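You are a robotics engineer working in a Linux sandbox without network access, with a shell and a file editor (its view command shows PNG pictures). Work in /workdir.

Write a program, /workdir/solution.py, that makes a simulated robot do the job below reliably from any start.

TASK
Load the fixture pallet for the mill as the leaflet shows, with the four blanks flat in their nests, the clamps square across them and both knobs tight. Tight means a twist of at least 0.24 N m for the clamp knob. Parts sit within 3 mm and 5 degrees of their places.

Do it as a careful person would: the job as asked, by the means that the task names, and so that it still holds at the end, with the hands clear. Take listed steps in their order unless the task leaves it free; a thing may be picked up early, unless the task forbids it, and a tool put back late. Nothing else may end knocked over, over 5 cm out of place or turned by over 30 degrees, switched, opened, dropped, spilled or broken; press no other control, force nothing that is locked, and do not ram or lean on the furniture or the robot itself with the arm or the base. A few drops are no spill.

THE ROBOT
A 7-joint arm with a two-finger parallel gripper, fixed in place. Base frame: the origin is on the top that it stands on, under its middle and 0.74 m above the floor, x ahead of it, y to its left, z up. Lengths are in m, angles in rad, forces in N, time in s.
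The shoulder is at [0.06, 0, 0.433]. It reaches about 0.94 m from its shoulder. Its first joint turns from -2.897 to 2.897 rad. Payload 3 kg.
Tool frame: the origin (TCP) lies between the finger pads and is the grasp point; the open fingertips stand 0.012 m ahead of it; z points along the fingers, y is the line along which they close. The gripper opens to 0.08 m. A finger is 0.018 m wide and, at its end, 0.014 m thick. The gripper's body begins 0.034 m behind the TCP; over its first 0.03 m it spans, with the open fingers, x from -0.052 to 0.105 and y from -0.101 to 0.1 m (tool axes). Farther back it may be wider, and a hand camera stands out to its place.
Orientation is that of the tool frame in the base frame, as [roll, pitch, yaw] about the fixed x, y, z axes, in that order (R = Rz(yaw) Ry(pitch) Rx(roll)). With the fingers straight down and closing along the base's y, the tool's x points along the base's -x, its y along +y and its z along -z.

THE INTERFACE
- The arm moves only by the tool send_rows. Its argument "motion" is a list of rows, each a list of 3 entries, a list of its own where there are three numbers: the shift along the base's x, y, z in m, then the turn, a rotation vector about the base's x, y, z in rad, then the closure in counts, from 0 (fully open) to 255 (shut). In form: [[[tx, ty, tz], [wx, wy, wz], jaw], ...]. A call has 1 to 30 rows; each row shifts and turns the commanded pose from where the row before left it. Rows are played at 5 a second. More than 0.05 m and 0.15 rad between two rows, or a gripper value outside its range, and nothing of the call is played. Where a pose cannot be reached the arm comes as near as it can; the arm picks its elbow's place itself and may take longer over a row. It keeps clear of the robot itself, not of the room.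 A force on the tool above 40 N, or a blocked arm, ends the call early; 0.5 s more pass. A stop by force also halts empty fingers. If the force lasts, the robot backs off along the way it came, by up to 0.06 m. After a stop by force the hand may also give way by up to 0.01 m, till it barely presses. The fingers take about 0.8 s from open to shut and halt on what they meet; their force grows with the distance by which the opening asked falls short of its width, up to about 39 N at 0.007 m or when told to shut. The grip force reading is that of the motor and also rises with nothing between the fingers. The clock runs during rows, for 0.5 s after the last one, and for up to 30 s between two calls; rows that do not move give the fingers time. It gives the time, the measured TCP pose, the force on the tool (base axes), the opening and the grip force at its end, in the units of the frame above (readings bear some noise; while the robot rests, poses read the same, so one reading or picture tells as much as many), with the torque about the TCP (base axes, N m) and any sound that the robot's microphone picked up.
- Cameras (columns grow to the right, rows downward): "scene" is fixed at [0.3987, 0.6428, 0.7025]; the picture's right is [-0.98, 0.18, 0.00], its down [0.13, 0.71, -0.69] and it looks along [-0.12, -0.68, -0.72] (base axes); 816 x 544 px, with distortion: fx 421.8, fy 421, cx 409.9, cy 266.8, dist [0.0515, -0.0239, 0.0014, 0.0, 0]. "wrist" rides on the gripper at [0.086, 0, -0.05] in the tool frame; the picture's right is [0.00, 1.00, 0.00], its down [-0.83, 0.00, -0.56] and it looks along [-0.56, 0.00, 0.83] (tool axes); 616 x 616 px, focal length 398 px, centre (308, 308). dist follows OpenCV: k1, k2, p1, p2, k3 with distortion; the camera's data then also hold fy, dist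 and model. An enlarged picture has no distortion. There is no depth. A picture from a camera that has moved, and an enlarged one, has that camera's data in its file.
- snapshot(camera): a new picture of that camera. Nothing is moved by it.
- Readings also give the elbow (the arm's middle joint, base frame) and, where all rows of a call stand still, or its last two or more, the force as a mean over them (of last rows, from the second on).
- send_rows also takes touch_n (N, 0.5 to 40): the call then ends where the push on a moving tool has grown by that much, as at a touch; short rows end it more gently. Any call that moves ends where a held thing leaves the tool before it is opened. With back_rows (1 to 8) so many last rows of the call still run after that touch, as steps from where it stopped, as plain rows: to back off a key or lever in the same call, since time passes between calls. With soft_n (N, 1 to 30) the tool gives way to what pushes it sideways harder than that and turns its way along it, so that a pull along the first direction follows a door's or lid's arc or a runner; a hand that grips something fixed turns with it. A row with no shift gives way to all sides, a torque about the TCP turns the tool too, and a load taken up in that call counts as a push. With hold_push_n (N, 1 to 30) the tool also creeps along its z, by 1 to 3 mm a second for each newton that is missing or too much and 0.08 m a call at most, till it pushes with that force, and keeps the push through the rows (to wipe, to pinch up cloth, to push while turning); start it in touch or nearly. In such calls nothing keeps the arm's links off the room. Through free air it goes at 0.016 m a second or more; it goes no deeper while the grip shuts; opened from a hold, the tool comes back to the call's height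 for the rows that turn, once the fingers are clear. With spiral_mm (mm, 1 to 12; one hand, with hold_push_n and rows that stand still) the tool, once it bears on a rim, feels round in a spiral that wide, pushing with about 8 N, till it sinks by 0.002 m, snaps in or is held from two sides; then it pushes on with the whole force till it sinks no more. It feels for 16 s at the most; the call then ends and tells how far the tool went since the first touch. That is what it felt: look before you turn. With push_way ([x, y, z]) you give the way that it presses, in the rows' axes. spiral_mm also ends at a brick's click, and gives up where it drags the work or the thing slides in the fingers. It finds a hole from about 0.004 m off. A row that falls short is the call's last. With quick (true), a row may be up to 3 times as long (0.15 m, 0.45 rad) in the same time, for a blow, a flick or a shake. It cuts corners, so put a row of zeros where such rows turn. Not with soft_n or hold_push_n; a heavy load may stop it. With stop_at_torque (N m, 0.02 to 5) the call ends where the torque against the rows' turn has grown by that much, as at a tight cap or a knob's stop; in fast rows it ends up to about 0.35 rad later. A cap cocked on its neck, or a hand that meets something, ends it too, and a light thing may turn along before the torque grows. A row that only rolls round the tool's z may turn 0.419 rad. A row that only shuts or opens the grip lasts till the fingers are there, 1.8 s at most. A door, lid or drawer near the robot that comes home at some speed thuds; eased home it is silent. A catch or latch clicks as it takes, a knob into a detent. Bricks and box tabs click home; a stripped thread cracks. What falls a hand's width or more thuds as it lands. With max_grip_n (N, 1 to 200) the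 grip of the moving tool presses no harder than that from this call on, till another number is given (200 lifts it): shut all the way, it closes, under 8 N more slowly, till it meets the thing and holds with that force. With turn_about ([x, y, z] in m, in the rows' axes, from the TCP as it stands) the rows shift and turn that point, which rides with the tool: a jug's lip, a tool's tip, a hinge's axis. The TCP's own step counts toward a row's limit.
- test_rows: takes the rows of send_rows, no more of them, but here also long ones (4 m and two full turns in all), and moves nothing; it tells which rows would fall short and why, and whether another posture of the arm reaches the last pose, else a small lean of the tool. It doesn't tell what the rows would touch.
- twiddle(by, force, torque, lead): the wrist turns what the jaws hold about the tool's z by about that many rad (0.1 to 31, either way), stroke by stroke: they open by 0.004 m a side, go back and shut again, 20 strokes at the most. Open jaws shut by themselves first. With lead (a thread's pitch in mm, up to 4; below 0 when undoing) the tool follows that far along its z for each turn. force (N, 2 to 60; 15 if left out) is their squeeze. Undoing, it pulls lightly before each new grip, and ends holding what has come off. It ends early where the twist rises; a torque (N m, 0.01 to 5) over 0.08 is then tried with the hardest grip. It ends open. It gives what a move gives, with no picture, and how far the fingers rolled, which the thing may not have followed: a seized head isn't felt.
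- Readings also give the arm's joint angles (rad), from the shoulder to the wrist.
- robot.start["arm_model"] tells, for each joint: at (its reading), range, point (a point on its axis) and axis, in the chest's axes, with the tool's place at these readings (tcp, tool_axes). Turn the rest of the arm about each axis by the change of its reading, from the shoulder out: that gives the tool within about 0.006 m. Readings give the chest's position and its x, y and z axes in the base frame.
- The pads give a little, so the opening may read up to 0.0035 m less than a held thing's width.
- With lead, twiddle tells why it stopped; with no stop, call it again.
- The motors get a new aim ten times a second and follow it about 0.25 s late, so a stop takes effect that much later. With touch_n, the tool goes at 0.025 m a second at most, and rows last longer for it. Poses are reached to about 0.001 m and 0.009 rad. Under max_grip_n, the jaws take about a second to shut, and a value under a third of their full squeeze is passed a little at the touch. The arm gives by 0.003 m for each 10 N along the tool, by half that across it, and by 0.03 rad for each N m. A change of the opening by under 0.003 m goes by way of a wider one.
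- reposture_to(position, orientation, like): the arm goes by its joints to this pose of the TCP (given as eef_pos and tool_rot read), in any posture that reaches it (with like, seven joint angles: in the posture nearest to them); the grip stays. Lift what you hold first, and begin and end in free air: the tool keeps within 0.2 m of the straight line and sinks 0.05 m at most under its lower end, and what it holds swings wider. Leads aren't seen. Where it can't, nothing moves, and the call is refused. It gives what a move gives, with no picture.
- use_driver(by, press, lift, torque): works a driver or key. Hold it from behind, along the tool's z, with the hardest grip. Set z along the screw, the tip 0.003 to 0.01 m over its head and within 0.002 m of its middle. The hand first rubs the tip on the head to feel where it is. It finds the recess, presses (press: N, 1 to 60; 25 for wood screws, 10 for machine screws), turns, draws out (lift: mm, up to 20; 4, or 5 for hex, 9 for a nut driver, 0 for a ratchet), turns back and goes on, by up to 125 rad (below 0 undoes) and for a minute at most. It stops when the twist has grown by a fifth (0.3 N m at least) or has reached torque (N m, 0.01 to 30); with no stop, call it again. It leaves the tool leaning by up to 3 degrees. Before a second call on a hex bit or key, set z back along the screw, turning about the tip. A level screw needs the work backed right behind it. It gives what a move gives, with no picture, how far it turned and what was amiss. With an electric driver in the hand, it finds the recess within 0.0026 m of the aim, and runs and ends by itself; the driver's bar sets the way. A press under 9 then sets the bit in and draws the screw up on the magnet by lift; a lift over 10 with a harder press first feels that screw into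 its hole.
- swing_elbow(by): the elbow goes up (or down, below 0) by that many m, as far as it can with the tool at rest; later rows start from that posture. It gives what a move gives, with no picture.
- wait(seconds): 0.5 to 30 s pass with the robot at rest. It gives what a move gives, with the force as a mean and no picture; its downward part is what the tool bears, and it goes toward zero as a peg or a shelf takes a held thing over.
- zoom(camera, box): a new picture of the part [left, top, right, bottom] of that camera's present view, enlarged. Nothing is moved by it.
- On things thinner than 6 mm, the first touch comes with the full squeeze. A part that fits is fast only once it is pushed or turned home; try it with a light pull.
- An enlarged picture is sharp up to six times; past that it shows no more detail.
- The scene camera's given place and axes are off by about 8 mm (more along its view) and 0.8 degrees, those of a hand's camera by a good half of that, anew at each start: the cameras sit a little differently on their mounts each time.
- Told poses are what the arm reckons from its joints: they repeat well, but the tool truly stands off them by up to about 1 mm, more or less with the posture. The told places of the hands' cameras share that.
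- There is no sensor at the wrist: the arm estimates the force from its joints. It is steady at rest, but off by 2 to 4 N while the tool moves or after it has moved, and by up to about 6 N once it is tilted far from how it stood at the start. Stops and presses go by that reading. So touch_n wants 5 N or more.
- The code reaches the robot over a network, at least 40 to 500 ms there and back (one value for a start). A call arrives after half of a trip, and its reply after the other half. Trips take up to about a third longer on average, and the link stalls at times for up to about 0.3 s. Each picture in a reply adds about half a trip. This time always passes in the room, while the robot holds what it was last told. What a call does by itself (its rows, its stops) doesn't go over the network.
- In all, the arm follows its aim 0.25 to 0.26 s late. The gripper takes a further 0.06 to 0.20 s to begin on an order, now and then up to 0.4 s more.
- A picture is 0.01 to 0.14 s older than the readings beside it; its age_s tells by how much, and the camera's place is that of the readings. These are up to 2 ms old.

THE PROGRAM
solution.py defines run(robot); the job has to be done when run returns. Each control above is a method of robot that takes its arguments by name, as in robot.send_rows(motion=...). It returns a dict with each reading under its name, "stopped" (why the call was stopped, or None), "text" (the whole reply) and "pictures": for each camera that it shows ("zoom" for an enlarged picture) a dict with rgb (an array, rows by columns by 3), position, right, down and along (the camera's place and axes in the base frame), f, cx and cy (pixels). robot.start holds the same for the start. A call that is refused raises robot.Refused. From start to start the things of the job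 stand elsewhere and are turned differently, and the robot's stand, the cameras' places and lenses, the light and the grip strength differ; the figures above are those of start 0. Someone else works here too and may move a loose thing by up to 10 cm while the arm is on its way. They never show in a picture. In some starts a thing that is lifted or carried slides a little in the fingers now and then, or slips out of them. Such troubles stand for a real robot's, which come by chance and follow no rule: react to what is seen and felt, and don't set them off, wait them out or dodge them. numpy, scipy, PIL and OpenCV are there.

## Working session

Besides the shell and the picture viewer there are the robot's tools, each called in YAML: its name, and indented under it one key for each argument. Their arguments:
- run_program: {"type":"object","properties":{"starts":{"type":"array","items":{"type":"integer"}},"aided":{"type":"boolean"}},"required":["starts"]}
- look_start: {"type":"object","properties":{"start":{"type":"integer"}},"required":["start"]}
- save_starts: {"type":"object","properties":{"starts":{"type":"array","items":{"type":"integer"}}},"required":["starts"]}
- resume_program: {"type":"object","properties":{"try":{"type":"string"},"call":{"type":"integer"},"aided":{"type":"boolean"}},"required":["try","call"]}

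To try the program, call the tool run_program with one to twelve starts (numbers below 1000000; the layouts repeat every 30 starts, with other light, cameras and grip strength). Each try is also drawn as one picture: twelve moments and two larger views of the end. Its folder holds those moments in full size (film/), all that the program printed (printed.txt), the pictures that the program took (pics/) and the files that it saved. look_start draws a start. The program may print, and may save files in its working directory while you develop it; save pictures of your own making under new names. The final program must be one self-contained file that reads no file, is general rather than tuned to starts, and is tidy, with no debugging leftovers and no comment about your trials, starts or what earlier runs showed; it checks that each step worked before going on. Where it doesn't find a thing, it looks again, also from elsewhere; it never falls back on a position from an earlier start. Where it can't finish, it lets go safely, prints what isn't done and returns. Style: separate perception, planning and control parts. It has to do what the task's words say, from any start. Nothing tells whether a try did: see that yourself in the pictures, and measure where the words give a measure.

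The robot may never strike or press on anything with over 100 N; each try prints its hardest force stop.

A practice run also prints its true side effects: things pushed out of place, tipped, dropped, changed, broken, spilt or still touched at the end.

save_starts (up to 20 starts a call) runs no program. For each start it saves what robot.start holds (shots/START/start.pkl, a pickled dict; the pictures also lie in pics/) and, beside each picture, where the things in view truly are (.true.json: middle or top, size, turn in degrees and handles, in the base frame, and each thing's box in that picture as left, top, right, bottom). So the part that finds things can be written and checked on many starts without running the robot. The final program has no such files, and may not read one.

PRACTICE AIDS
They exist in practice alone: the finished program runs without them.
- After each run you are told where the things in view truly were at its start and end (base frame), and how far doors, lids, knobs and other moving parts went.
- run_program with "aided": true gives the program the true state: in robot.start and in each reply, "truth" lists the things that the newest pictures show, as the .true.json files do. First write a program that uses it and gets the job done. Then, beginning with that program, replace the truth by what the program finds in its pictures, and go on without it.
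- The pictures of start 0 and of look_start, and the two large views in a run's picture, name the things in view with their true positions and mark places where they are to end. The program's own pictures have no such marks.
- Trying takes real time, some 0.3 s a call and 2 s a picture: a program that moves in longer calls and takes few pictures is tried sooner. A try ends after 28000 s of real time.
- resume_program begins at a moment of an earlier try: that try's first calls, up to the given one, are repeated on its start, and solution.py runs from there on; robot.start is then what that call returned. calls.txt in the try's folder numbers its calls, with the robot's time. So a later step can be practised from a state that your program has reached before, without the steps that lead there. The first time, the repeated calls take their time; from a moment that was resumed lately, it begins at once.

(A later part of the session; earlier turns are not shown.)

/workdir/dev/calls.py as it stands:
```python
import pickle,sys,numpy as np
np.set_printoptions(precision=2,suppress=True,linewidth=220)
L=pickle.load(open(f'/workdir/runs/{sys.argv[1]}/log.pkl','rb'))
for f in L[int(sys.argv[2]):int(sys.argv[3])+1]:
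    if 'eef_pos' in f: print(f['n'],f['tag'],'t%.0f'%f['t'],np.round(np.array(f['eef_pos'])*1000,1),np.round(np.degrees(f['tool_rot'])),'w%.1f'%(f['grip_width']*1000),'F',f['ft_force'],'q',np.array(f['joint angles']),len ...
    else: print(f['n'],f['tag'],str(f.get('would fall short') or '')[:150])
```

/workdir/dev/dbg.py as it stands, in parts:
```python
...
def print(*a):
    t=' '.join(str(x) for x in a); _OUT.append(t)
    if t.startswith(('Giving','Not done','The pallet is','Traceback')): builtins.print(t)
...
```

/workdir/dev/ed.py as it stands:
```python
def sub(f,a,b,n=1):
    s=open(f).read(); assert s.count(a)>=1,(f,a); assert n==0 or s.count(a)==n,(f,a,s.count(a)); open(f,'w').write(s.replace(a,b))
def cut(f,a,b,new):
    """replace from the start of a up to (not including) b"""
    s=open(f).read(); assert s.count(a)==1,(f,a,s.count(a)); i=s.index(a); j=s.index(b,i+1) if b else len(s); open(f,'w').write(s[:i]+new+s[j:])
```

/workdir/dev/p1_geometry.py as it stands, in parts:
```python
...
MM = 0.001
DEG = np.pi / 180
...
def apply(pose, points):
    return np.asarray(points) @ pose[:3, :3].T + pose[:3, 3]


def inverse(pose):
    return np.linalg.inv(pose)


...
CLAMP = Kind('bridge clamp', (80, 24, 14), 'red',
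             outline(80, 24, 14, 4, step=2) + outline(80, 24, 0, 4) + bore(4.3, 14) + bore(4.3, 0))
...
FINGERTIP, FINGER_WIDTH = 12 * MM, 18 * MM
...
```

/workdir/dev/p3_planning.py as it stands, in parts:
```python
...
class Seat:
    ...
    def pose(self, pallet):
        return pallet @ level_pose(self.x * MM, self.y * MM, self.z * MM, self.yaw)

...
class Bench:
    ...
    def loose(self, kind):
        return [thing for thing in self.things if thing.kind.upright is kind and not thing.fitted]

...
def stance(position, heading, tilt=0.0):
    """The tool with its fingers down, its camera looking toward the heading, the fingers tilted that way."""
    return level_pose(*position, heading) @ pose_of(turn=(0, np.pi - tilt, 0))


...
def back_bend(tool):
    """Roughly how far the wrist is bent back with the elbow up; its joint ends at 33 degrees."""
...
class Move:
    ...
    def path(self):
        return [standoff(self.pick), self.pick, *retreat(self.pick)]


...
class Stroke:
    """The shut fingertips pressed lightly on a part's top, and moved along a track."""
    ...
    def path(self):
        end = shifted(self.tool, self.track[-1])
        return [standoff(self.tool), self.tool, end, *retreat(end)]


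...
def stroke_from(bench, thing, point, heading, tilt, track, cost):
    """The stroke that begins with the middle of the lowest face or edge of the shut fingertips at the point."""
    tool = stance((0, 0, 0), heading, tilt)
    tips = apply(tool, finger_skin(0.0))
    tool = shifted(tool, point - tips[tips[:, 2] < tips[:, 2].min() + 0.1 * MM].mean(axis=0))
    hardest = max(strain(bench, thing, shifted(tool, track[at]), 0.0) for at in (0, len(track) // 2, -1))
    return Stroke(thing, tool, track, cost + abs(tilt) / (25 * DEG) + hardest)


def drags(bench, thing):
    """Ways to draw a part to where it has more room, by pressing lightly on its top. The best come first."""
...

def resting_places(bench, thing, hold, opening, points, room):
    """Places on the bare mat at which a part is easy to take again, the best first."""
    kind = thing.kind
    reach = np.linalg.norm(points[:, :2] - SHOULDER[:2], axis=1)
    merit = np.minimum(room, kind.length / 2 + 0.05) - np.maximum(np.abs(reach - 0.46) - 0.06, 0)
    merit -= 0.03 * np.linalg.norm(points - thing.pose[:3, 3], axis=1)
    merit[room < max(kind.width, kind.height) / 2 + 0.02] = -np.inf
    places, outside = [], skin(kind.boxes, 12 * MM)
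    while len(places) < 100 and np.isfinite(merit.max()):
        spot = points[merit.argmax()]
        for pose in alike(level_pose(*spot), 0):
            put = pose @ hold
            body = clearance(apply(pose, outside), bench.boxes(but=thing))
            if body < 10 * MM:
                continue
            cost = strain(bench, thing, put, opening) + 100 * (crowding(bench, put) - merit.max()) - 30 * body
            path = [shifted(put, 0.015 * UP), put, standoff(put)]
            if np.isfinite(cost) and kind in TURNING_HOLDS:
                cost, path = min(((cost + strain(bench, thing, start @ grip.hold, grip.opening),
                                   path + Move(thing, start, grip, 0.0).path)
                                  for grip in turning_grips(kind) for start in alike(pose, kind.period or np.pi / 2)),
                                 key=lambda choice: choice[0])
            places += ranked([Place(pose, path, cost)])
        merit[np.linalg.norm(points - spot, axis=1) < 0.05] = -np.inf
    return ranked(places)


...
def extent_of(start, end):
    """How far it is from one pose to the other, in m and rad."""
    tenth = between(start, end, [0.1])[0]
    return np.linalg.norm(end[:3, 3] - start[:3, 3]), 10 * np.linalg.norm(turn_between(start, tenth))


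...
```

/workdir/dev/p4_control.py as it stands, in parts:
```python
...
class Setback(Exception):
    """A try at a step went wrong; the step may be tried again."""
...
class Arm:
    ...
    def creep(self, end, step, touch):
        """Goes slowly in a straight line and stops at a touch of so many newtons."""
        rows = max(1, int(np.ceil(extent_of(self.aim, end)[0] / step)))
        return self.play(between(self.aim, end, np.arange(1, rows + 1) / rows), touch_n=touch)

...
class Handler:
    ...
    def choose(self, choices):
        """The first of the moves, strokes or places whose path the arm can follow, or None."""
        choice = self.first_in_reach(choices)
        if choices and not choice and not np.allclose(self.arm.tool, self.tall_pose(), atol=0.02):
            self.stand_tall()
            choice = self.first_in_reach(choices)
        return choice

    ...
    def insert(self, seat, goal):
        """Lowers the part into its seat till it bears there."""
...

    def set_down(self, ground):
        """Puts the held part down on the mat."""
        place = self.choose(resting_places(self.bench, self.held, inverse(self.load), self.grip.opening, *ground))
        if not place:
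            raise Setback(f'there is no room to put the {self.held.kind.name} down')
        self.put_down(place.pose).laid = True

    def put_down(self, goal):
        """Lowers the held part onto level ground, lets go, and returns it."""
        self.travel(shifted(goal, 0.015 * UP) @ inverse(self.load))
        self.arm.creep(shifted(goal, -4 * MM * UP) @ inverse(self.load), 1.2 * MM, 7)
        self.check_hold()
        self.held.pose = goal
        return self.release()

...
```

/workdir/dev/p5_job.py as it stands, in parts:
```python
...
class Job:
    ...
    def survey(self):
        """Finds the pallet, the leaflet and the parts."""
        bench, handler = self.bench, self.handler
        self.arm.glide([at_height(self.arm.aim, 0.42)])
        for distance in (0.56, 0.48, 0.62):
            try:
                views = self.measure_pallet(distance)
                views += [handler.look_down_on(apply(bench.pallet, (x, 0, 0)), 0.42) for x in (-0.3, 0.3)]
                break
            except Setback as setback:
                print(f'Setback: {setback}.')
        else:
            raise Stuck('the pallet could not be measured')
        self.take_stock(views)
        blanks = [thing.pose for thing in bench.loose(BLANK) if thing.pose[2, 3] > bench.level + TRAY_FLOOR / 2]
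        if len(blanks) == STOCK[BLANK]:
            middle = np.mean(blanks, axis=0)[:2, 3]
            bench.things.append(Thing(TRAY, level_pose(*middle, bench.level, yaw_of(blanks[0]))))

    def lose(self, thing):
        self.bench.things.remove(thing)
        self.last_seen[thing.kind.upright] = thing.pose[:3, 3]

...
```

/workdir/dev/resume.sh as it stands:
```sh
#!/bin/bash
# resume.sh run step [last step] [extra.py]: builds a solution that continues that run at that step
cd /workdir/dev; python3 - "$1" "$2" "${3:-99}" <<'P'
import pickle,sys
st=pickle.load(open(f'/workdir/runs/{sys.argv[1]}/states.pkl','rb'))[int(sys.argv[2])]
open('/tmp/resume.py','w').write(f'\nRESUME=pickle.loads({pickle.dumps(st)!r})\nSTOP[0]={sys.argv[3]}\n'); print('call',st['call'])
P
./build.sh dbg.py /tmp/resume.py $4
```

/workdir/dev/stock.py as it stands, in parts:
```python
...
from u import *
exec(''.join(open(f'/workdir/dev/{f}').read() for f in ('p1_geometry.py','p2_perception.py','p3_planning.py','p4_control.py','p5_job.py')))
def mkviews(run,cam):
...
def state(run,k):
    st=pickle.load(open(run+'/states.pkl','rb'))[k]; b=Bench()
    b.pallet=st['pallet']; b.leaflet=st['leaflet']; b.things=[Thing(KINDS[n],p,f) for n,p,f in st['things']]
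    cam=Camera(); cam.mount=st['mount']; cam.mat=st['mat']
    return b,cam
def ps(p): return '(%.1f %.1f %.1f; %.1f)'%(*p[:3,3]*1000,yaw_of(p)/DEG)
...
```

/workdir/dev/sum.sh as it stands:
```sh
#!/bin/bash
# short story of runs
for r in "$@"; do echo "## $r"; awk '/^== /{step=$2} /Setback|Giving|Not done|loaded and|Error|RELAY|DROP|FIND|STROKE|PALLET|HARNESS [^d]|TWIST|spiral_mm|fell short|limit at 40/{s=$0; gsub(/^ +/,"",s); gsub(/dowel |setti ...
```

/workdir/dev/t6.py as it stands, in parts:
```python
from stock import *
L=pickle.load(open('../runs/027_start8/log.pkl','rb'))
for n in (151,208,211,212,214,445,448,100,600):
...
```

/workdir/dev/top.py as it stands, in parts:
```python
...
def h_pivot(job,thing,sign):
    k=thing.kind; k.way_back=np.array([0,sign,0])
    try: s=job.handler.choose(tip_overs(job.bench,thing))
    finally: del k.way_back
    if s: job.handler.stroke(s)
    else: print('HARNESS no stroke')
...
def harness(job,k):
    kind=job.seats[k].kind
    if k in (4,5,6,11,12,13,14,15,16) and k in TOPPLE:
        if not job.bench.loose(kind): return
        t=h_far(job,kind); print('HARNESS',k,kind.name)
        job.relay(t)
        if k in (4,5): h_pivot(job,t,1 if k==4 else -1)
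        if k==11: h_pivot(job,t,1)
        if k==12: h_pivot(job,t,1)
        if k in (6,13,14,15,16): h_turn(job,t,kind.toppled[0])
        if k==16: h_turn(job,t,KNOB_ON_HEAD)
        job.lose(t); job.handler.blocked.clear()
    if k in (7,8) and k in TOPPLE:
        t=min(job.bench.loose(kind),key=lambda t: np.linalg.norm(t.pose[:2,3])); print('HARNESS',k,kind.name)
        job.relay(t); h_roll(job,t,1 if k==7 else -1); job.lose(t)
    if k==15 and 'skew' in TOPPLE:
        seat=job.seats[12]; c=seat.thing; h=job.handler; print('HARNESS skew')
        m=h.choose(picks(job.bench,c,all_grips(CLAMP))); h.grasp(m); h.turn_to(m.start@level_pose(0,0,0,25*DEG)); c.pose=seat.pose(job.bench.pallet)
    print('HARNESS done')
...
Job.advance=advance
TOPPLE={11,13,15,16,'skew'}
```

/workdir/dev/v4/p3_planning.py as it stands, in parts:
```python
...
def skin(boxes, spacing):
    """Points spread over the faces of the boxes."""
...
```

View /workdir/runs/049_start63/film.png

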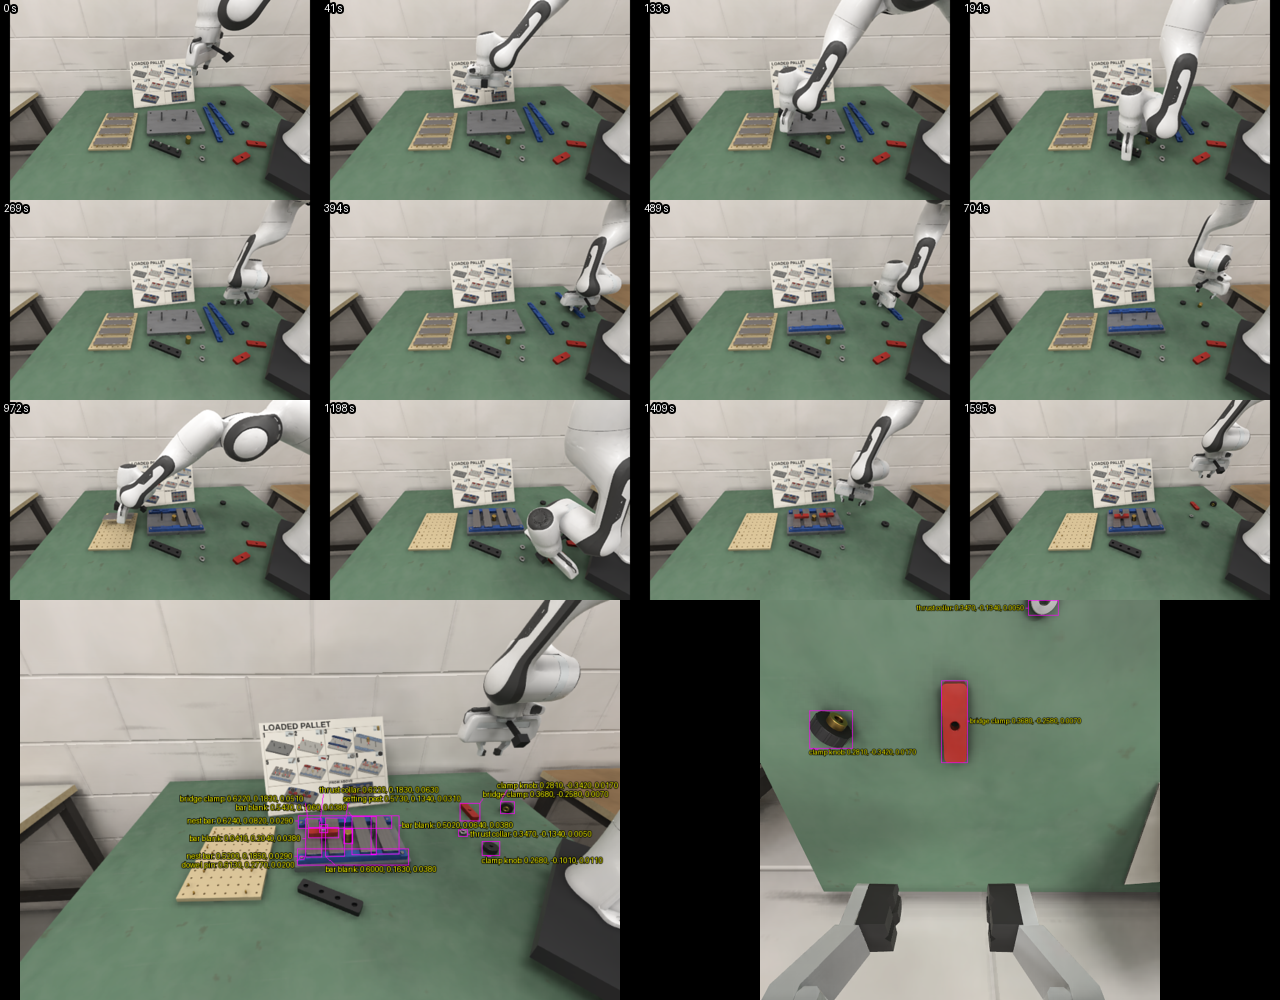

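```bash
cd /workdir/dev; grep -H -A3 STROKE ../runs/0[0-4]*/dbg.txt | grep -v "FIND\|stock\|^--" | grep -v "^../runs/04[6-8]" | sed 's#../runs/##; s#/dbg.txt##' | cut -c1-230 | tail -50; python3 calls.py 049_start63 24 31 | cut -c1-200;  python3 calls.py 049_start63 45 51 | cut -c1-200; python3 calls.py 049_start63 65 71 | cut -c1-200
```

```text
025_start11-      [5] t268 send_rows {'touch_n': 6} [419.9  47.9  30.4] F [1.1, -0.9, 1.7] M [0.15, 0.13, -0.05] w0.0 ['stopped in row 10: touch']
025_start11-      [7] t270 send_rows {'touch_n': 18} [419.9  44.8  30.2] F [1.1, -1.7, 1.5] M [0.21, 0.09, 0.0] w5.3 ['stopped in row 3: the force on the tool passed its limit at 40 N (the readings are from after the stop); the co
025_start11:  STROKE nest bar (420.1 47.2 0.5; -52.5 lean 0.0) tool [420.09  47.21  30.46] [ 0.  0. -1.] shift [ -0. -60.   0.] press 0.003 cost -3.2
025_start11-      [24] t327 send_rows {'touch_n': 6} [420.2  47.1  30.5] F [-0.3, 0.6, 1.9] M [0.11, -0.03, 0.07] w0.0 ['stopped in row 10: touch']
025_start11-      [26] t330 send_rows {'touch_n': 18} [420.5  42.5  30.3] F [0.9, 0.3, 1.9] M [-0.02, 0.0, 0.11] w0.0 ['stopped in row 3: the force on the tool passed its limit at 40 N (the readings are from after the stop); the c
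028_start31:  STROKE bridge clamp (185.7 51.7 -0.4; 75.1 lean 0.0) tool [194.43  78.39  28.49] [-0.66  0.17 -0.73] shift [51.96 30.    0.  ] press 0.003 cost 5.5
028_start31-      [453] t788 send_rows {'touch_n': 6} [196.3  77.2  29. ] F [0.6, 0.6, 2.5] M [-0.12, 0.01, 0.05] w0.0 ['stopped in row 7: touch']
028_start33:  STROKE bridge clamp (223.1 127.1 0.3; 66.5 lean 0.0) tool [220.06 127.47  28.96] [-0.42  0.05 -0.91] shift [51.96 30.    0.  ] press 0.003 cost -0.3
028_start33-      [921] t1603 send_rows {'touch_n': 6} [220.5 127.7  28.9] F [-0.6, -0.7, 0.7] M [0.15, 0.11, 0.24] w0.0 ['stopped in row 9: touch']
028_start33-      [923] t1606 send_rows {'touch_n': 18} [241.8 138.8  29.2] F [-0.2, 0.0, 0.0] M [0.07, 0.0, 0.1] w0.0 ['stopped in row 8: the force on the tool passed its limit at 40 N (the readings are from after the stop); the 
028_start33:  STROKE bridge clamp (227.4 132.8 0.3; 66.6 lean 0.0) tool [224.38 133.15  28.96] [-0.42  0.05 -0.91] shift [51.96 30.    0.  ] press 0.003 cost -0.7
028_start33-      [940] t1638 send_rows {'touch_n': 6} [224.2 132.2  28.9] F [-0.9, -1.2, 1.8] M [0.13, 0.06, 0.08] w0.0 ['stopped in row 9: touch']
028_start34:  STROKE bridge clamp (195.6 -8.3 -0.1; 49.0 lean 0.0) tool [197.23  -8.43  28.77] [-0.68  0.04 -0.73] shift [60.  0.  0.] press 0.003 cost 4.4
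028_start34-      [333] t709 send_rows {'touch_n': 6} [199.3  -8.4  29. ] F [-0.1, 0.8, 0.9] M [-0.04, 0.09, -0.09] w0.0 ['stopped in row 7: touch']
039_start32:  STROKE bridge clamp (63.3 -180.4 0.9; 32.8 lean 0.0) tool [  63.24 -177.35   29.56] [-0.01  0.42 -0.91] shift [-30.   -51.96   0.  ] press 0.003 cost 1.5
039_start32-      [329] t680 send_rows {'touch_n': 6} [  63.7 -178.7   28.7] F [0.9, -1.8, -0.9] M [0.3, 0.22, -0.01] w0.0 ['stopped in row 9: touch']
039_start36:  STROKE bridge clamp (193.8 93.3 -0.2; 49.7 lean 0.0) tool [190.78  93.82  28.5 ] [-0.42  0.07 -0.91] shift [51.96 30.    0.  ] press 0.003 cost 2.8
039_start36-      [354] t686 send_rows {'touch_n': 6} [191.6  93.6  29.1] F [0.3, 0.3, 0.8] M [0.27, 0.08, -0.21] w0.0 ['stopped in row 9: touch']
039_start36-      [356] t689 send_rows {'touch_n': 18} [209.6 104.   29.3] F [-0.6, 0.2, 6.2] M [0.17, 0.1, 0.01] w0.0 ['stopped in row 7: touch']
039_start36:  STROKE bridge clamp (203.8 100.0 -0.2; 49.3 lean 0.0) tool [200.73 100.56  28.5 ] [-0.42  0.07 -0.91] shift [51.96 30.    0.  ] press 0.003 cost 1.9
039_start36-      [373] t716 send_rows {'touch_n': 6} [201.6 101.1  29. ] F [0.2, 0.1, 0.0] M [0.24, 0.08, 0.0] w0.0 ['stopped in row 9: touch']
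041_start40:  STROKE bridge clamp (191.8 98.8 0.2; 63.6 lean 0.0) tool [188.75  99.2   28.9 ] [-0.42  0.06 -0.91] shift [51.96 30.    0.  ] press 0.003 cost 2.7
041_start40-      [300] t631 send_rows {'touch_n': 6} [188.9  99.2  29.1] F [1.4, -0.2, 1.7] M [0.11, 0.2, 0.22] w0.0 ['stopped in row 9: touch']
041_start40-      [302] t635 send_rows {'touch_n': 18} [214.  112.4  29.1] F [-0.2, 0.5, 0.9] M [-0.08, 0.01, 0.2] w0.0 ['stopped in row 9: the force on the tool passed its limit at 40 N (the readings are from after the stop); the
041_start40:  STROKE bridge clamp (203.5 104.8 -0.8; 63.2 lean 2.5) tool [200.97 105.71  27.87] [-0.42  0.06 -0.91] shift [51.96 30.    0.  ] press 0.003 cost 1.7
041_start40-      [319] t669 send_rows {'touch_n': 6} [201.6 104.6  28.7] F [2.0, 0.1, 0.8] M [-0.03, 0.11, 0.19] w0.0 ['stopped in row 8: touch']
041_start42:  STROKE bridge clamp (223.5 1.9 0.3; 65.6 lean 0.0) tool [225.09   1.95  29.21] [-0.68 -0.01 -0.73] shift [51.96 30.    0.  ] press 0.003 cost 3.1
041_start42-      [269] t595 send_rows {'touch_n': 6} [226.7   1.7  28.9] F [2.4, 0.4, 0.7] M [-0.11, 0.15, 0.18] w0.0 ['stopped in row 9: touch']
041_start45:  STROKE bridge clamp (191.0 -0.7 0.2; 53.1 lean 0.0) tool [192.59  -0.68  29.12] [-0.68  0.   -0.73] shift [30.   51.96  0.  ] press 0.003 cost 6.1
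041_start45-      [242] t436 send_rows {'touch_n': 6} [193.7  -0.5  29.1] F [-0.5, 0.7, 3.3] M [0.31, -0.38, -0.08] w0.0 ['stopped in row 8: touch']
041_start45:  STROKE bridge clamp (211.6 38.6 0.2; 53.8 lean 0.0) tool [213.17  39.03  29.12] [-0.66 -0.17 -0.73] shift [51.96 30.    0.  ] press 0.003 cost 3.3
041_start45-      [264] t466 send_rows {'touch_n': 6} [215.4  39.7  29.1] F [0.5, 1.7, 0.8] M [0.11, -0.22, 0.02] w0.0 ['stopped in row 7: touch']
042_start46:  STROKE bridge clamp (197.1 -49.1 -0.2; 52.3 lean 0.0) tool [198.64 -49.62  28.76] [-0.64  0.23 -0.73] shift [60.  0.  0.] press 0.003 cost 4.5
042_start46-      [256] t484 send_rows {'touch_n': 6} [200.5 -50.1  28.8] F [-2.0, 0.9, 0.9] M [0.0, -0.11, 0.21] w0.0 ['stopped in row 8: touch']
042_start49:  STROKE bridge clamp (208.8 11.0 0.2; 79.4 lean 0.0) tool [210.44  11.07  29.14] [-0.68 -0.05 -0.73] shift [51.96 30.    0.  ] press 0.003 cost 3.9
042_start49-      [309] t574 send_rows {'touch_n': 6} [211.9  11.7  28.9] F [2.4, 0.0, 1.4] M [-0.12, -0.03, -0.05] w0.0 ['stopped in row 8: touch']
042_start61:  STROKE bridge clamp (185.9 52.3 0.6; 75.0 lean 0.0) tool [194.73  78.95  29.48] [-0.66  0.17 -0.73] shift [51.96 30.    0.  ] press 0.003 cost 5.5
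042_start61-      [302] t610 send_rows {'touch_n': 6} [195.7  78.8  28.9] F [4.1, -0.2, -1.5] M [0.04, 0.46, 0.19] w0.0 ['stopped in row 8: touch']
049_start63:  STROKE bridge clamp (223.2 128.4 -0.3; 66.4 lean 0.0) tool [238.79 121.58  25.68] [-0.  0. -1.] shift [ 33.7  -14.74  -8.77] cost 10.3
049_start63-      [8] t1044 send_rows {'touch_n': 6} [238.9 121.6  26.4] F [0.4, -1.6, 2.8] M [0.2, -0.1, 0.24] w0.0 ['stopped in row 9: touch']
049_start63-HARNESS done
049_start63:  STROKE bridge clamp (223.3 128.4 -0.3; 66.4 lean 0.0) tool [220.19 128.74  28.36] [-0.42  0.05 -0.91] shift [51.96 30.    0.  ] cost -0.3
049_start63-      [27] t1085 send_rows {'touch_n': 6} [221.8 127.7  28.9] F [0.0, -2.1, 2.4] M [0.22, -0.02, 0.12] w0.0 ['stopped in row 8: touch']
049_start63-      [29] t1088 send_rows {'touch_n': 18} [235.8 135.6  29.4] F [0.0, -3.1, 0.9] M [0.34, -0.15, 0.15] w0.0 ['stopped in row 7: the force on the tool passed its limit at 40 N (the readings are from after the stop); th
049_start63:  STROKE bridge clamp (228.9 132.0 -0.3; 66.3 lean 0.0) tool [226.44 130.1   28.36] [-0.33 -0.26 -0.91] shift [51.96 30.    0.  ] cost -1.0
049_start63-      [47] t1123 send_rows {'touch_n': 6} [227.5 130.8  28.9] F [2.3, -1.7, 2.1] M [0.29, 0.03, 0.18] w0.0 ['stopped in row 9: touch']
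049_start63-      [49] t1127 send_rows {'touch_n': 18} [238.5 137.   28.9] F [0.8, -1.5, 4.5] M [0.37, 0.03, -0.01] w0.0 ['stopped in row 6: touch']
049_start63:  STROKE bridge clamp (232.9 134.3 -0.3; 66.2 lean 0.0) tool [230.49 132.4   28.36] [-0.33 -0.26 -0.91] shift [51.96 30.    0.  ] cost -1.3
049_start63-      [67] t1160 send_rows {'touch_n': 6} [230.8 132.8  28.8] F [0.8, -2.3, 0.8] M [0.12, -0.06, 0.12] w0.0 ['stopped in row 8: touch']
049_start63-      [69] t1164 send_rows {'touch_n': 18} [243.3 140.2  29.1] F [0.7, -1.7, 0.5] M [0.28, -0.07, 0.17] w2.7 ['stopped in row 6: the force on the tool passed its limit at 40 N (the readings are from after the stop); th
24 test_rows 
25 send_rows t1079 [244.9 125.8  82.4] [-180.  -25.  173.] w0.0 F [0.1, -1.2, 1.2] q [ 0.65  0.38 -0.03  2.85  0.91  0.39 -0.17] 13 
26 send_rows t1082 [223.2 128.4  34.4] [-180.  -25.  173.] w0.0 F [0.7, -2.6, 0.9] q [ 0.54  0.6   0.15  2.77  1.17  0.24 -0.4 ] 11 
27 send_rows t1085 [221.8 127.7  28.9] [180. -25. 173.] w0.0 F [0.0, -2.1, 2.4] q [ 0.52  0.63  0.17  2.75  1.21  0.22 -0.45] 10 stopped in row 8: the force on the tool changed by as much as was aske
28 send_rows t1086 [221.8 127.8  28.9] [180. -25. 173.] w0.0 F [-0.5, -1.6, 5.8] q [ 0.52  0.63  0.17  2.75  1.21  0.22 -0.45] 3 
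29 send_rows t1088 [235.8 135.6  29.4] [180. -25. 173.] w0.0 F [0.0, -3.1, 0.9] q [ 0.55  0.62  0.13  2.73  1.13  0.25 -0.37] 16 stopped in row 7: the force on the tool passed its limit at 40 N (the 
30 send_rows t1091 [253.2 133.7  78.6] [180. -25. 173.] w0.0 F [0.7, -2.6, 0.4] q [ 0.65  0.4  -0.02  2.82  0.9   0.39 -0.17] 9 
31 test_rows 
45 send_rows t1120 [229.2 130.6  34.1] [ 180.  -25. -142.] w0.0 F [3.3, -1.1, 1.5] q [ 0.74  0.59 -0.02  2.82  0.21  0.18 -0.16] 11 
46 send_rows t1121 [228.6 131.4  33.8] [ 180.  -25. -142.] w0.0 F [3.0, -1.8, 1.0] q [ 0.74  0.59 -0.02  2.82  0.21  0.18 -0.15] 2 
47 send_rows t1123 [227.5 130.8  28.9] [ 180.  -25. -142.] w0.0 F [2.3, -1.7, 2.1] q [ 0.74  0.61 -0.01  2.81  0.21  0.16 -0.15] 9 stopped in row 9: the force on the tool changed by as much as was ask
48 send_rows t1125 [227.5 130.8  28.9] [ 180.  -25. -142.] w0.0 F [1.7, -1.7, 5.0] q [ 0.74  0.61 -0.01  2.81  0.21  0.16 -0.15] 3 
49 send_rows t1127 [238.5 137.   28.9] [ 180.  -25. -142.] w0.0 F [0.8, -1.5, 4.5] q [ 0.74  0.61 -0.03  2.78  0.2   0.2  -0.15] 16 stopped in row 6: the force on the tool changed by as much as was as
50 send_rows t1129 [252.3 147.7  77.3] [ 180.  -25. -142.] w0.0 F [1.0, -2.7, -0.9] q [ 0.8   0.41 -0.09  2.82  0.16  0.36 -0.12] 9 
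51 test_rows 
65 send_rows t1157 [233.1 133.3  34.5] [-180.  -25. -142.] w0.0 F [2.4, -1.5, 1.3] q [ 0.75  0.58 -0.03  2.81  0.22  0.19 -0.16] 11 
66 send_rows t1158 [232.3 134.1  33.7] [-180.  -25. -142.] w0.0 F [2.0, -2.2, 0.6] q [ 0.75  0.59 -0.02  2.81  0.23  0.19 -0.16] 2 
67 send_rows t1160 [230.8 132.8  28.8] [-180.  -25. -142.] w0.0 F [0.8, -2.3, 0.8] q [ 0.74  0.61 -0.02  2.8   0.23  0.17 -0.16] 9 stopped in row 8: the force on the tool changed by as much as was ask
68 send_rows t1162 [230.8 132.8  28.8] [-180.  -25. -142.] w0.0 F [0.3, -2.6, 4.3] q [ 0.74  0.61 -0.02  2.8   0.23  0.17 -0.16] 3 
69 send_rows t1164 [243.3 140.2  29.1] [-180.  -25. -142.] w2.7 F [0.7, -1.7, 0.5] q [ 0.76  0.61 -0.04  2.77  0.21  0.21 -0.16] 16 stopped in row 6: the force on the tool passed its limit at 40 N (th
70 send_rows t1166 [256.4 150.4  78.9] [-180.  -25. -142.] w0.0 F [1.3, -2.7, -1.2] q [ 0.81  0.4  -0.11  2.81  0.17  0.38 -0.12] 9 
71 test_rows 
```

```bash
cd /workdir/dev; python3 - <<'E'
from ed import *
sub('p4_control.py','''        rows = max(1, int(np.ceil(extent_of(self.aim, end)[0] / step)))
''','''        shift, turn = extent_of(self.aim, end)
        rows = max(1, int(np.ceil(max(shift / step, 2 * turn / self.ROW_TURN))))
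''')
sub('p3_planning.py','''    return Stroke(thing, tool, track, cost + abs(tilt) / (25 * DEG) + hardest)
''','''    trailing = -tool[:3, 2] @ track[-1] / np.linalg.norm(track[-1])     # fingers that trail do not dig in
    return Stroke(thing, tool, track, cost + hardest - 12 * trailing)
''')
sub('p5_job.py','''            except Setback as setback:
                print(f'Setback: {setback}.')
                if isinstance''','''            except (Setback, self.arm.robot.Refused) as setback:
                print(f'Setback: {setback}.')
                if isinstance''')
sub('top.py','''        if k in (6,13,14,15,16): h_turn''','''        if k in (13,14): h_pivot(job,t,1)
        if k in (6,15,16): h_turn''')
sub('top.py',"TOPPLE={11,13,15,16,'skew'}","TOPPLE={12,13,15,16,'skew'}")
E
cat > /tmp/e3.py <<'E'
import sys; sys.path.insert(0,'/workdir/dev')
from stock import *
np.set_printoptions(precision=2,suppress=True)
for run,k,xy in (('046_start63',11,(223,128)),('041_start40',11,(192,99)),('039_start36',11,(194,93)),('041_start45',11,(191,0)),('042_start61',11,(186,52)),('042_start46',11,(197,-49)),('042_start49',11,(209,11))):
    try: b,cam=state('/workdir/runs/'+run,k)
    except Exception as e: print(run,e); continue
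    t=min(b.loose(CLAMP),key=lambda t: np.linalg.norm(t.pose[:2,3]*1000-xy))
    print(run,ps(t.pose))
    for s in drags(b,t)[:4]: print('   ',s.tool[:3,3]*1000,s.tool[:3,2],s.track[-1]*1000,'%.1f'%s.cost,'bend %.0f'%(back_bend(s.tool)/DEG))
E
python3 /tmp/e3.py
```

```text
046_start63 (223.2 128.4 -0.3; 66.4)
    [224.47 129.38  28.6 ] [-0.54 -0.42 -0.73] [51.96 30.    0.  ] -9.7 bend -35
    [224.47 129.38  28.6 ] [-0.54 -0.42 -0.73] [30.   51.96  0.  ] -9.0 bend -35
    [213.32 103.63  28.6 ] [-0.57 -0.38 -0.73] [51.96 30.    0.  ] -8.9 bend -31
    [235.63 155.11  28.6 ] [-0.51 -0.45 -0.73] [51.96 30.    0.  ] -8.7 bend -38
041_start40 (191.8 98.8 0.2; 63.6)
    [193.39  98.53  29.14] [-0.68  0.1  -0.73] [51.96 30.    0.  ] -5.2 bend -22
    [205.84 123.72  29.14] [-0.68  0.05 -0.73] [51.96 30.    0.  ] -4.7 bend -25
    [180.93  73.31  29.14] [-0.66  0.16 -0.73] [51.96 30.    0.  ] -3.9 bend -18
    [188.75  99.2   28.9 ] [-0.42  0.06 -0.91] [51.96 30.    0.  ] -2.3 bend 7
039_start36 (193.8 93.3 -0.2; 49.7)
    [195.4   93.    28.74] [-0.67  0.12 -0.73] [60.  0.  0.] -6.3 bend -21
    [213.51 114.41  28.74] [-0.68  0.09 -0.73] [60.  0.  0.] -5.5 bend -25
    [177.27  71.56  28.74] [-0.66  0.15 -0.73] [60.  0.  0.] -5.3 bend -18
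    [195.4   93.    28.74] [-0.67  0.12 -0.73] [51.96 30.    0.  ] -5.0 bend -21
041_start45 (191.0 -0.7 0.2; 53.1)
    [192.59  -0.68  29.12] [-0.68  0.   -0.73] [51.96 30.    0.  ] -2.0 bend -23
    [209.39  21.95  29.12] [-0.67 -0.1  -0.73] [51.96 30.    0.  ] -1.7 bend -26
    [175.75 -23.37  29.12] [-0.67  0.13 -0.73] [51.96 30.    0.  ] -0.1 bend -21
    [209.39  21.95  29.12] [-0.67 -0.1  -0.73] [30.   51.96  0.  ] 0.1 bend -26
042_start61 (185.9 52.3 0.6; 75.0)
    [180.24  25.59  29.48] [-0.67 -0.14 -0.73] [51.96 30.    0.  ] -3.7 bend -22
    [194.73  78.95  29.48] [-0.66  0.17 -0.73] [51.96 30.    0.  ] -1.7 bend -20
    [180.24  25.59  29.48] [-0.67 -0.14 -0.73] [30.   51.96  0.  ] -1.3 bend -22
    [179.47  25.43  29.55] [-0.63 -0.13 -0.77] [51.96 30.    0.  ] -1.0 bend -17
042_start46 (197.1 -49.1 -0.2; 52.3)
    [198.58 -48.4   28.76] [-0.62 -0.29 -0.73] [51.96 30.    0.  ] -4.7 bend -19
    [215.56 -26.    28.76] [-0.56 -0.39 -0.73] [51.96 30.    0.  ] -3.9 bend -21
    [181.57 -70.85  28.76] [-0.66 -0.17 -0.73] [51.96 30.    0.  ] -3.4 bend -18
    [198.58 -48.4   28.76] [-0.62 -0.29 -0.73] [21.65 12.5   0.  ] -2.9 bend -19
042_start49 (208.8 11.0 0.2; 79.4)
    [210.44  11.07  29.14] [-0.68 -0.05 -0.73] [51.96 30.    0.  ] -5.2 bend -26
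    [215.56  38.86  29.14] [-0.66 -0.17 -0.73] [51.96 30.    0.  ] -4.9 bend -28
    [205.27 -16.75  29.14] [-0.68  0.08 -0.73] [51.96 30.    0.  ] -3.5 bend -26
    [210.44  11.07  29.14] [-0.68 -0.05 -0.73] [21.65 12.5   0.  ] -2.9 bend -26
```

```bash
cd /workdir/dev; ./resume.sh 046_start63 11 99 top.py
```

```text
call 474
```

resume_program:
  try: "046_start63"
  call: 474
  aided: true

```text
start 63: the program ran to its end; ended at 2210 s after 479 calls; force stops 0; side effects: none; picture: runs/050_start63/film.png
truly, at the start (base frame, m): nest bar middle [0.414, -0.008, 0.009], turned -49.0 degrees; nest bar middle [0.401, -0.083, 0.009], turned 138.0 degrees; bar blank middle [0.703, 0.448, 0.018], turned -138.0 degrees; bar blank middle [0.745, 0.401, 0.018], turned -138.0 degrees; bar blank middle [0.788, 0.354, 0.018], turned -138.0 degrees; bar blank middle [0.831, 0.306, 0.018], turned -138.0 degrees; dowel pin middle [0.554, 0.323, 0.019], turned -164.0 degrees; dowel pin middle [0.515, 0.312, 0.019], turned -164.0 degrees; dowel pin middle [0.477, 0.3, 0.019], turned -164.0 degrees; dowel pin middle [0.438, 0.289, 0.019], turned -164.0 degrees; setting post middle [0.437, 0.204, 0.019], turned -116.0 degrees; bridge clamp middle [0.223, 0.128, 0.007], turned -114.0 degrees; thrust collar middle [0.37, 0.187, 0.005], turned -122.0 degrees; bridge clamp middle [0.194, 0.004, 0.007], turned -147.0 degrees; thrust collar middle [0.344, 0.242, 0.005], turned -113.0 degrees; clamp knob middle [0.268, -0.101, 0.011], turned -159.0 degrees
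truly, at the end (base frame, m): nest bar middle [0.521, 0.185, 0.029], turned 45.0 degrees; nest bar middle [0.624, 0.082, 0.029], turned -135.0 degrees; bar blank middle [0.502, 0.064, 0.038], turned 135.0 degrees; bar blank middle [0.543, 0.106, 0.038], turned 135.0 degrees; bar blank middle [0.6, 0.163, 0.038], turned 135.0 degrees; bar blank middle [0.641, 0.204, 0.038], turned 135.0 degrees; dowel pin middle [0.613, 0.277, 0.02], turned -169.0 degrees; dowel pin middle [0.429, 0.093, 0.02], turned 178.0 degrees; dowel pin middle [0.532, -0.01, 0.02], turned 136.0 degrees; setting post middle [0.573, 0.134, 0.031], turned -117.0 degrees; bridge clamp middle [0.622, 0.182, 0.051], turned -135.0 degrees; thrust collar middle [0.524, 0.085, 0.063], turned -117.0 degrees; bridge clamp middle [0.523, 0.086, 0.051], turned -110.0 degrees; thrust collar middle [0.622, 0.182, 0.063], turned -142.0 degrees; clamp knob middle [0.488, -0.159, 0.011], turned -2.0 degrees; clamp knob middle [0.621, 0.182, 0.079], turned -39.0 degrees
Giving up: the clamp knob could not be fitted.
Not done: 1 x clamp knob.
```

```bash
cd /workdir/dev; ./sum.sh ../runs/050_start63 | cut -c1-170 | head -70
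```

```text
## ../runs/050_start63
[11] STROKE clamp (223.2 128.4 -0.3; 66.4 lean 0.0) shift [51.96 30.    0.  ]
[11] FIND 0 (275,158) r160 clamp(273,156,7 l0)0.94 clamp(192,6,21 l0)0.23
[12] HARNESS 12 clamp
[12] pick (194.6 2.5 -0.3; 33.3 lean 0.0) clamp turn 26 tilt 28 open 34 RELAY
[12] STROKE clamp (447.6 -102.4 -0.3; 15.0 lean 0.0) shift [  9.52 -35.53  -8.77]
[12] FIND 1 (457,-138) r160 clamp(449,-101,7 l0)0.97 clamp#0(550,-1,50 l0)0.08
[13] HARNESS 13 collar
[13] pick (343.9 241.8 -0.3; 45.0 lean 0.0) collar turn 5 tilt 0 open 32 RELAY
[13] STROKE collar (457.6 -72.3 -0.3; 0.0 lean 0.0) shift [-32.04   8.58  -6.44]
[13] FIND 2 (426,-64) r160 collar(456,-72,5 l0)0.95 collar#0(409,90,31 l0)0.25
[13] FIND 3 (456,-72) r15 collar(455,-72,5 l0)0.75  
[13] [163] t1350 send_rows {'hold_push_n': 12, 'spiral_mm': 3, 'push_way': [0, 0, -1]} [622.5 183.   71. ] w21.1 ['the tool went since 
[15] HARNESS 15 nob
[15] pick (433.7 -231.8 -0.3; -30.0 lean 0.0) nob turn 2 tilt 0 open 45 RELAY
[15] pick (357.6 -286.6 -0.3; 30.0 lean 0.0) nob turn 74 tilt 38 open 45 RELAY
[15] HARNESS skew
[15] pick (523.7 85.2 43.7; 45.1 lean 0.0) clamp turn 35 tilt 0 open 34 RELAY
[15] FIND 4 (278,-337) r160 knob#0(278,-339,17 l0)0.70 knob#1(256,-492,11 l0)0.27
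[15] FIND 5 (278,-339) r15 knob#0(279,-339,17 l0)0.64  
[15] pick (278.5 -338.8 -0.3; -90.9 lean 0.0) nob#0 turn -33 tilt 52 open 45 RELAY
[15] TWIST 0.54 [(0.28, 34.7), (0.63, 34.7), (0.53, 35.1), (0.65, 35.5), (0.39, 35.1), (0.34, 34.3), (0.72, 33.9), (0.18, 52.6)] 34.5
[16] HARNESS 16 nob
[16] pick (268.5 -101.2 -0.3; -30.0 lean 0.0) nob turn -4 tilt 15 open 45 RELAY
[16] pick (417.6 -181.6 -0.3; 45.0 lean 0.0) nob turn 72 tilt 38 open 45 RELAY
[16] pick (371.3 -256.6 -0.3; -90.0 lean 0.0) nob#0 turn -51 tilt 38 open 45 RELAY
[16] HARNESS Setback there is no room to put the nob down
     30 [16] Setback: there is no room to put the nob down.
[16] Giving up: the nob could not be fitted.
[16] Not done: 1 x nob.
```

```bash
cd /workdir/dev; python3 - <<'E'
from ed import *
cut('p4_control.py','''    def set_down(self, ground):''','''    def put_down(self, goal):''','''    def set_down(self, ground):
        """Puts the held part down on the mat: level, or else just as it hangs from the upright hand."""
        for hold in (inverse(self.load), hanging_hold(self.held.kind, self.load)):
            place = self.choose(resting_places(self.bench, self.held, hold, self.grip.opening, *ground))
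            if place:
                self.load = inverse(hold)
                self.put_down(place.pose).laid = True
                return
        raise Setback(f'there is no room to put the {self.held.kind.name} down')

''')
sub('p3_planning.py','''def resting_places(bench''','''def hanging_hold(kind, load):
    """The upright tool over the ground, as low as it can be with a part at that pose in its fingers."""
    lowest = apply(stance((0, 0, 0), 0) @ load, skin(kind.boxes, 5 * MM))[:, 2].min()
    return stance((0, 0, max(-lowest, FINGERTIP + 1 * MM)), 0)


def resting_places(bench''')
sub('top.py',"TOPPLE={12,13,15,16,'skew'}","TOPPLE={16,'skew'}")
E
sed -n 205,209p ../runs/046_start63/dbg.txt | cut -c1-200; python3 calls.py 046_start63 478 490 | cut -c1-120
cat > /tmp/r63.py <<'E'

_sv2=Job.survey
def survey(s):
    _sv2(s)
    s.lose(min(s.bench.loose(CLAMP),key=lambda t: np.linalg.norm(t.pose[:2,3]-(0.223,0.128))))
Job.survey=survey
E
cat top.py /tmp/r63.py > /tmp/x.py; ./resume.sh 046_start63 11 99 /tmp/x.py
```

```text
HARNESS 11 bridge clamp
  STROKE bridge clamp (223.2 128.4 -0.3; 66.4 lean 0.0) tool [238.79 121.58  25.68] [-0.  0. -1.] shift [ 33.7  -14.74  -7.57] cost 10.3
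      [482] t1044 send_rows {'touch_n': 6} [239.  120.9  26.3] F [0.4, -1.8, 3.5] M [0.23, -0.16, 0.32] w0.0 ['stopped in row 7: touch']
HARNESS done
  FIND 5 v3 at (257,114) r160 3s: clamp(198,8,21 l0)0.42 clamp(238,121,7 l0)0.29 clamp(171,-11,21 l0)0.18
478 send_rows t1037 [239.1 122.4  84.9] [180.   0. -23.] w0.0 F [0.5, 0.3, 1.7] q [ 0.09  0.46  0.17  2.76 -2.33  0.11 -
479 send_rows t1040 [238.5 122.6  31.6] [180.   0. -23.] w0.0 F [0.0, -1.2, 2.2] q [-0.    0.69  0.25  2.66 -2.45  0.24 
480 send_rows t1041 [239.2 121.5  31.7] [-180.   -0.  -23.] w0.0 F [0.6, -1.6, 2.1] q [-0.01  0.69  0.26  2.67 -2.46  0.
481 send_rows t1042 [238.5 121.4  30.7] [180.   0. -24.] w0.0 F [0.8, -1.7, 1.7] q [-0.01  0.69  0.25  2.66 -2.45  0.25 
482 send_rows t1044 [239.  120.9  26.3] [180.   0. -24.] w0.0 F [0.4, -1.8, 3.5] q [-0.01  0.71  0.25  2.65 -2.46  0.26 
483 send_rows t1046 [238.9 120.9  26.3] [-180.    0.  -24.] w0.0 F [0.5, -1.9, 6.6] q [-0.02  0.71  0.25  2.65 -2.46  0.
484 send_rows t1050 [272.2 107.1  17. ] [180.   0. -24.] w0.0 F [-0.3, -0.9, 1.8] q [-0.02  0.73  0.19  2.57 -2.46  0.2 
485 send_rows t1052 [272.4 106.8  41.5] [180.   0. -24.] w0.0 F [1.4, -1.0, 0.0] q [ 0.01  0.64  0.17  2.62 -2.42  0.15 
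486 test_rows 
487 send_rows t1058 [328.  154.9 251.3] [-180.  -44. -150.] w80.0 F [0.1, -2.2, 0.2] q [ 0.66  0.1  -0.14  2.47  0.01  1
488 snapshot 
489 test_rows 
490 test_rows 
call 474
```

resume_program:
  try: "046_start63"
  call: 485
  aided: true

```text
start 63: the program ran to its end; ended at 2511 s after 524 calls; force stops 2, the hardest at 40 N; side effects: none; picture: runs/051_start63/film.png
truly, at the start (base frame, m): nest bar middle [0.414, -0.008, 0.009], turned -49.0 degrees; nest bar middle [0.401, -0.083, 0.009], turned 138.0 degrees; bar blank middle [0.703, 0.448, 0.018], turned -138.0 degrees; bar blank middle [0.745, 0.401, 0.018], turned -138.0 degrees; bar blank middle [0.788, 0.354, 0.018], turned -138.0 degrees; bar blank middle [0.831, 0.306, 0.018], turned -138.0 degrees; dowel pin middle [0.554, 0.323, 0.019], turned -164.0 degrees; dowel pin middle [0.515, 0.312, 0.019], turned -164.0 degrees; dowel pin middle [0.477, 0.3, 0.019], turned -164.0 degrees; dowel pin middle [0.438, 0.289, 0.019], turned -164.0 degrees; setting post middle [0.437, 0.204, 0.019], turned -116.0 degrees; bridge clamp middle [0.223, 0.128, 0.007], turned -114.0 degrees; thrust collar middle [0.37, 0.187, 0.005], turned -122.0 degrees; bridge clamp middle [0.194, 0.004, 0.007], turned -147.0 degrees; thrust collar middle [0.344, 0.242, 0.005], turned -113.0 degrees; clamp knob middle [0.268, -0.101, 0.011], turned -159.0 degrees
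truly, at the end (base frame, m): nest bar middle [0.52, 0.185, 0.029], turned 45.0 degrees; nest bar middle [0.623, 0.082, 0.029], turned -135.0 degrees; bar blank middle [0.502, 0.064, 0.038], turned 135.0 degrees; bar blank middle [0.543, 0.106, 0.038], turned 135.0 degrees; bar blank middle [0.599, 0.163, 0.038], turned 135.0 degrees; bar blank middle [0.641, 0.204, 0.038], turned 135.0 degrees; dowel pin middle [0.612, 0.277, 0.02], turned -169.0 degrees; dowel pin middle [0.428, 0.093, 0.02], turned 178.0 degrees; dowel pin middle [0.715, 0.174, 0.02], turned 180.0 degrees; dowel pin middle [0.531, -0.01, 0.02], turned 136.0 degrees; setting post middle [0.572, 0.134, 0.031], turned -117.0 degrees; bridge clamp middle [0.621, 0.182, 0.051], turned -135.0 degrees; thrust collar middle [0.523, 0.085, 0.063], turned -137.0 degrees; bridge clamp middle [0.523, 0.085, 0.051], turned -135.0 degrees; thrust collar middle [0.621, 0.182, 0.063], turned -143.0 degrees; clamp knob middle [0.523, 0.085, 0.079], turned 179.0 degrees
The pallet is loaded and both knobs are tight.
```

```bash
cd /workdir/dev; ./sum.sh ../runs/051_start63 | cut -c1-170 | head -70
```

```text
## ../runs/051_start63
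[11] FIND 0 (223,128) r160 clamp#0(238,122,12 l0)0.81 clamp(196,9,21 l0)0.44
[11] pick (238.0 121.8 -0.3; 66.1 lean 0.0) clamp#0 turn 28 tilt 40 open 24 RELAY
[11] STROKE clamp#0 (447.2 -102.3 -0.3; -75.0 lean 0.0) shift [35.53  9.52 -6.78]
[11] FIND 1 (483,-93) r160 clamp(452,-101,7 l0)0.91 clamp#0(553,50,32 l0)0.12
[12] pick (194.6 2.5 -0.3; 33.3 lean 0.0) clamp turn 26 tilt 28 open 34 RELAY
[15] HARNESS skew
[15] pick (523.7 85.2 43.7; 45.1 lean 0.0) clamp turn 35 tilt 0 open 34 RELAY
[15] TWIST 0.73 [(-0.15, 35.1), (0.67, 35.5), (0.35, 35.1), (0.29, 34.7), (0.54, 33.9), (0.93, 33.9), (1.03, 33.9), (0.3, 53.0)] 33.5
[16] HARNESS 16 nob
[16] pick (268.5 -101.2 -0.3; -30.0 lean 0.0) nob turn -4 tilt 15 open 45 RELAY
[16] pick (422.5 -172.1 -0.3; 45.0 lean 0.0) nob turn 71 tilt 38 open 45 RELAY
[16] pick (352.5 -277.2 -0.3; -90.0 lean 0.0) nob#0 turn -47 tilt 38 open 45 RELAY
[16] FIND 2 (408,-208) r160 knob#1(407,-209,11 l0)0.71  
[16] FIND 3 (407,-209) r15 knob(407,-208,11 l0)0.55  
[16] pick (523.1 85.6 43.7; 69.9 lean 0.0) clamp turn 59 tilt 0 open 34 RELAY
[16] [346] t1940 twiddle {'by': 9, 'force': 60, 'lead': 1.25, 'torque': 0.4} [524.4  85.   89.1] w0.0 ['stopped: the force on the tool 
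[16] [351] t1947 twiddle {'by': 9, 'force': 60, 'lead': 1.25, 'torque': 0.4} [523.9  85.1  88.3] w0.0 ['stopped: the force on the tool 
[16] Setback: the nob did not screw down tight.
[16] FIND 4 (524,85) r160 knob(663,-1,14 l40)0.69 knob(645,167,31 l0)0.38
[16] FIND 5 (663,-1) r15 knob(663,-1,13 l39)0.64  
[16] STROKE nob (662.5 -8.2 4.5; 0.1 lean 39.2) shift [-12.5   21.65   0.  ]
[16] FIND 6 (662,-8) r160 knob(663,-1,14 l40)0.72 knob(644,168,31 l0)0.24
[16] FIND 7 (663,-1) r15 knob(663,-0,14 l38)0.68  
[16] STROKE nob (661.7 -7.0 5.0; 44.5 lean 37.8) shift [ 0. 25.  0.]
[16] FIND 8 (662,18) r160 knob(664,4,12 l38)0.75 knob#0(636,157,37 l0)0.32
[16] FIND 9 (664,4) r15 knob(665,4,13 l41)0.65  
[16] pick (667.4 -2.9 4.7; -44.1 lean 41.3) nob turn -55 tilt 17 open 45 RELAY
[16] TWIST 0.77 [(0.2, 33.9), (0.58, 33.9), (0.92, 33.9), (1.07, 33.9), (0.82, 34.7), (0.87, 35.1), (0.64, 35.5), (0.3, 53.4)] 34.2
[16] The pallet is loaded and both knobs are tight.
```

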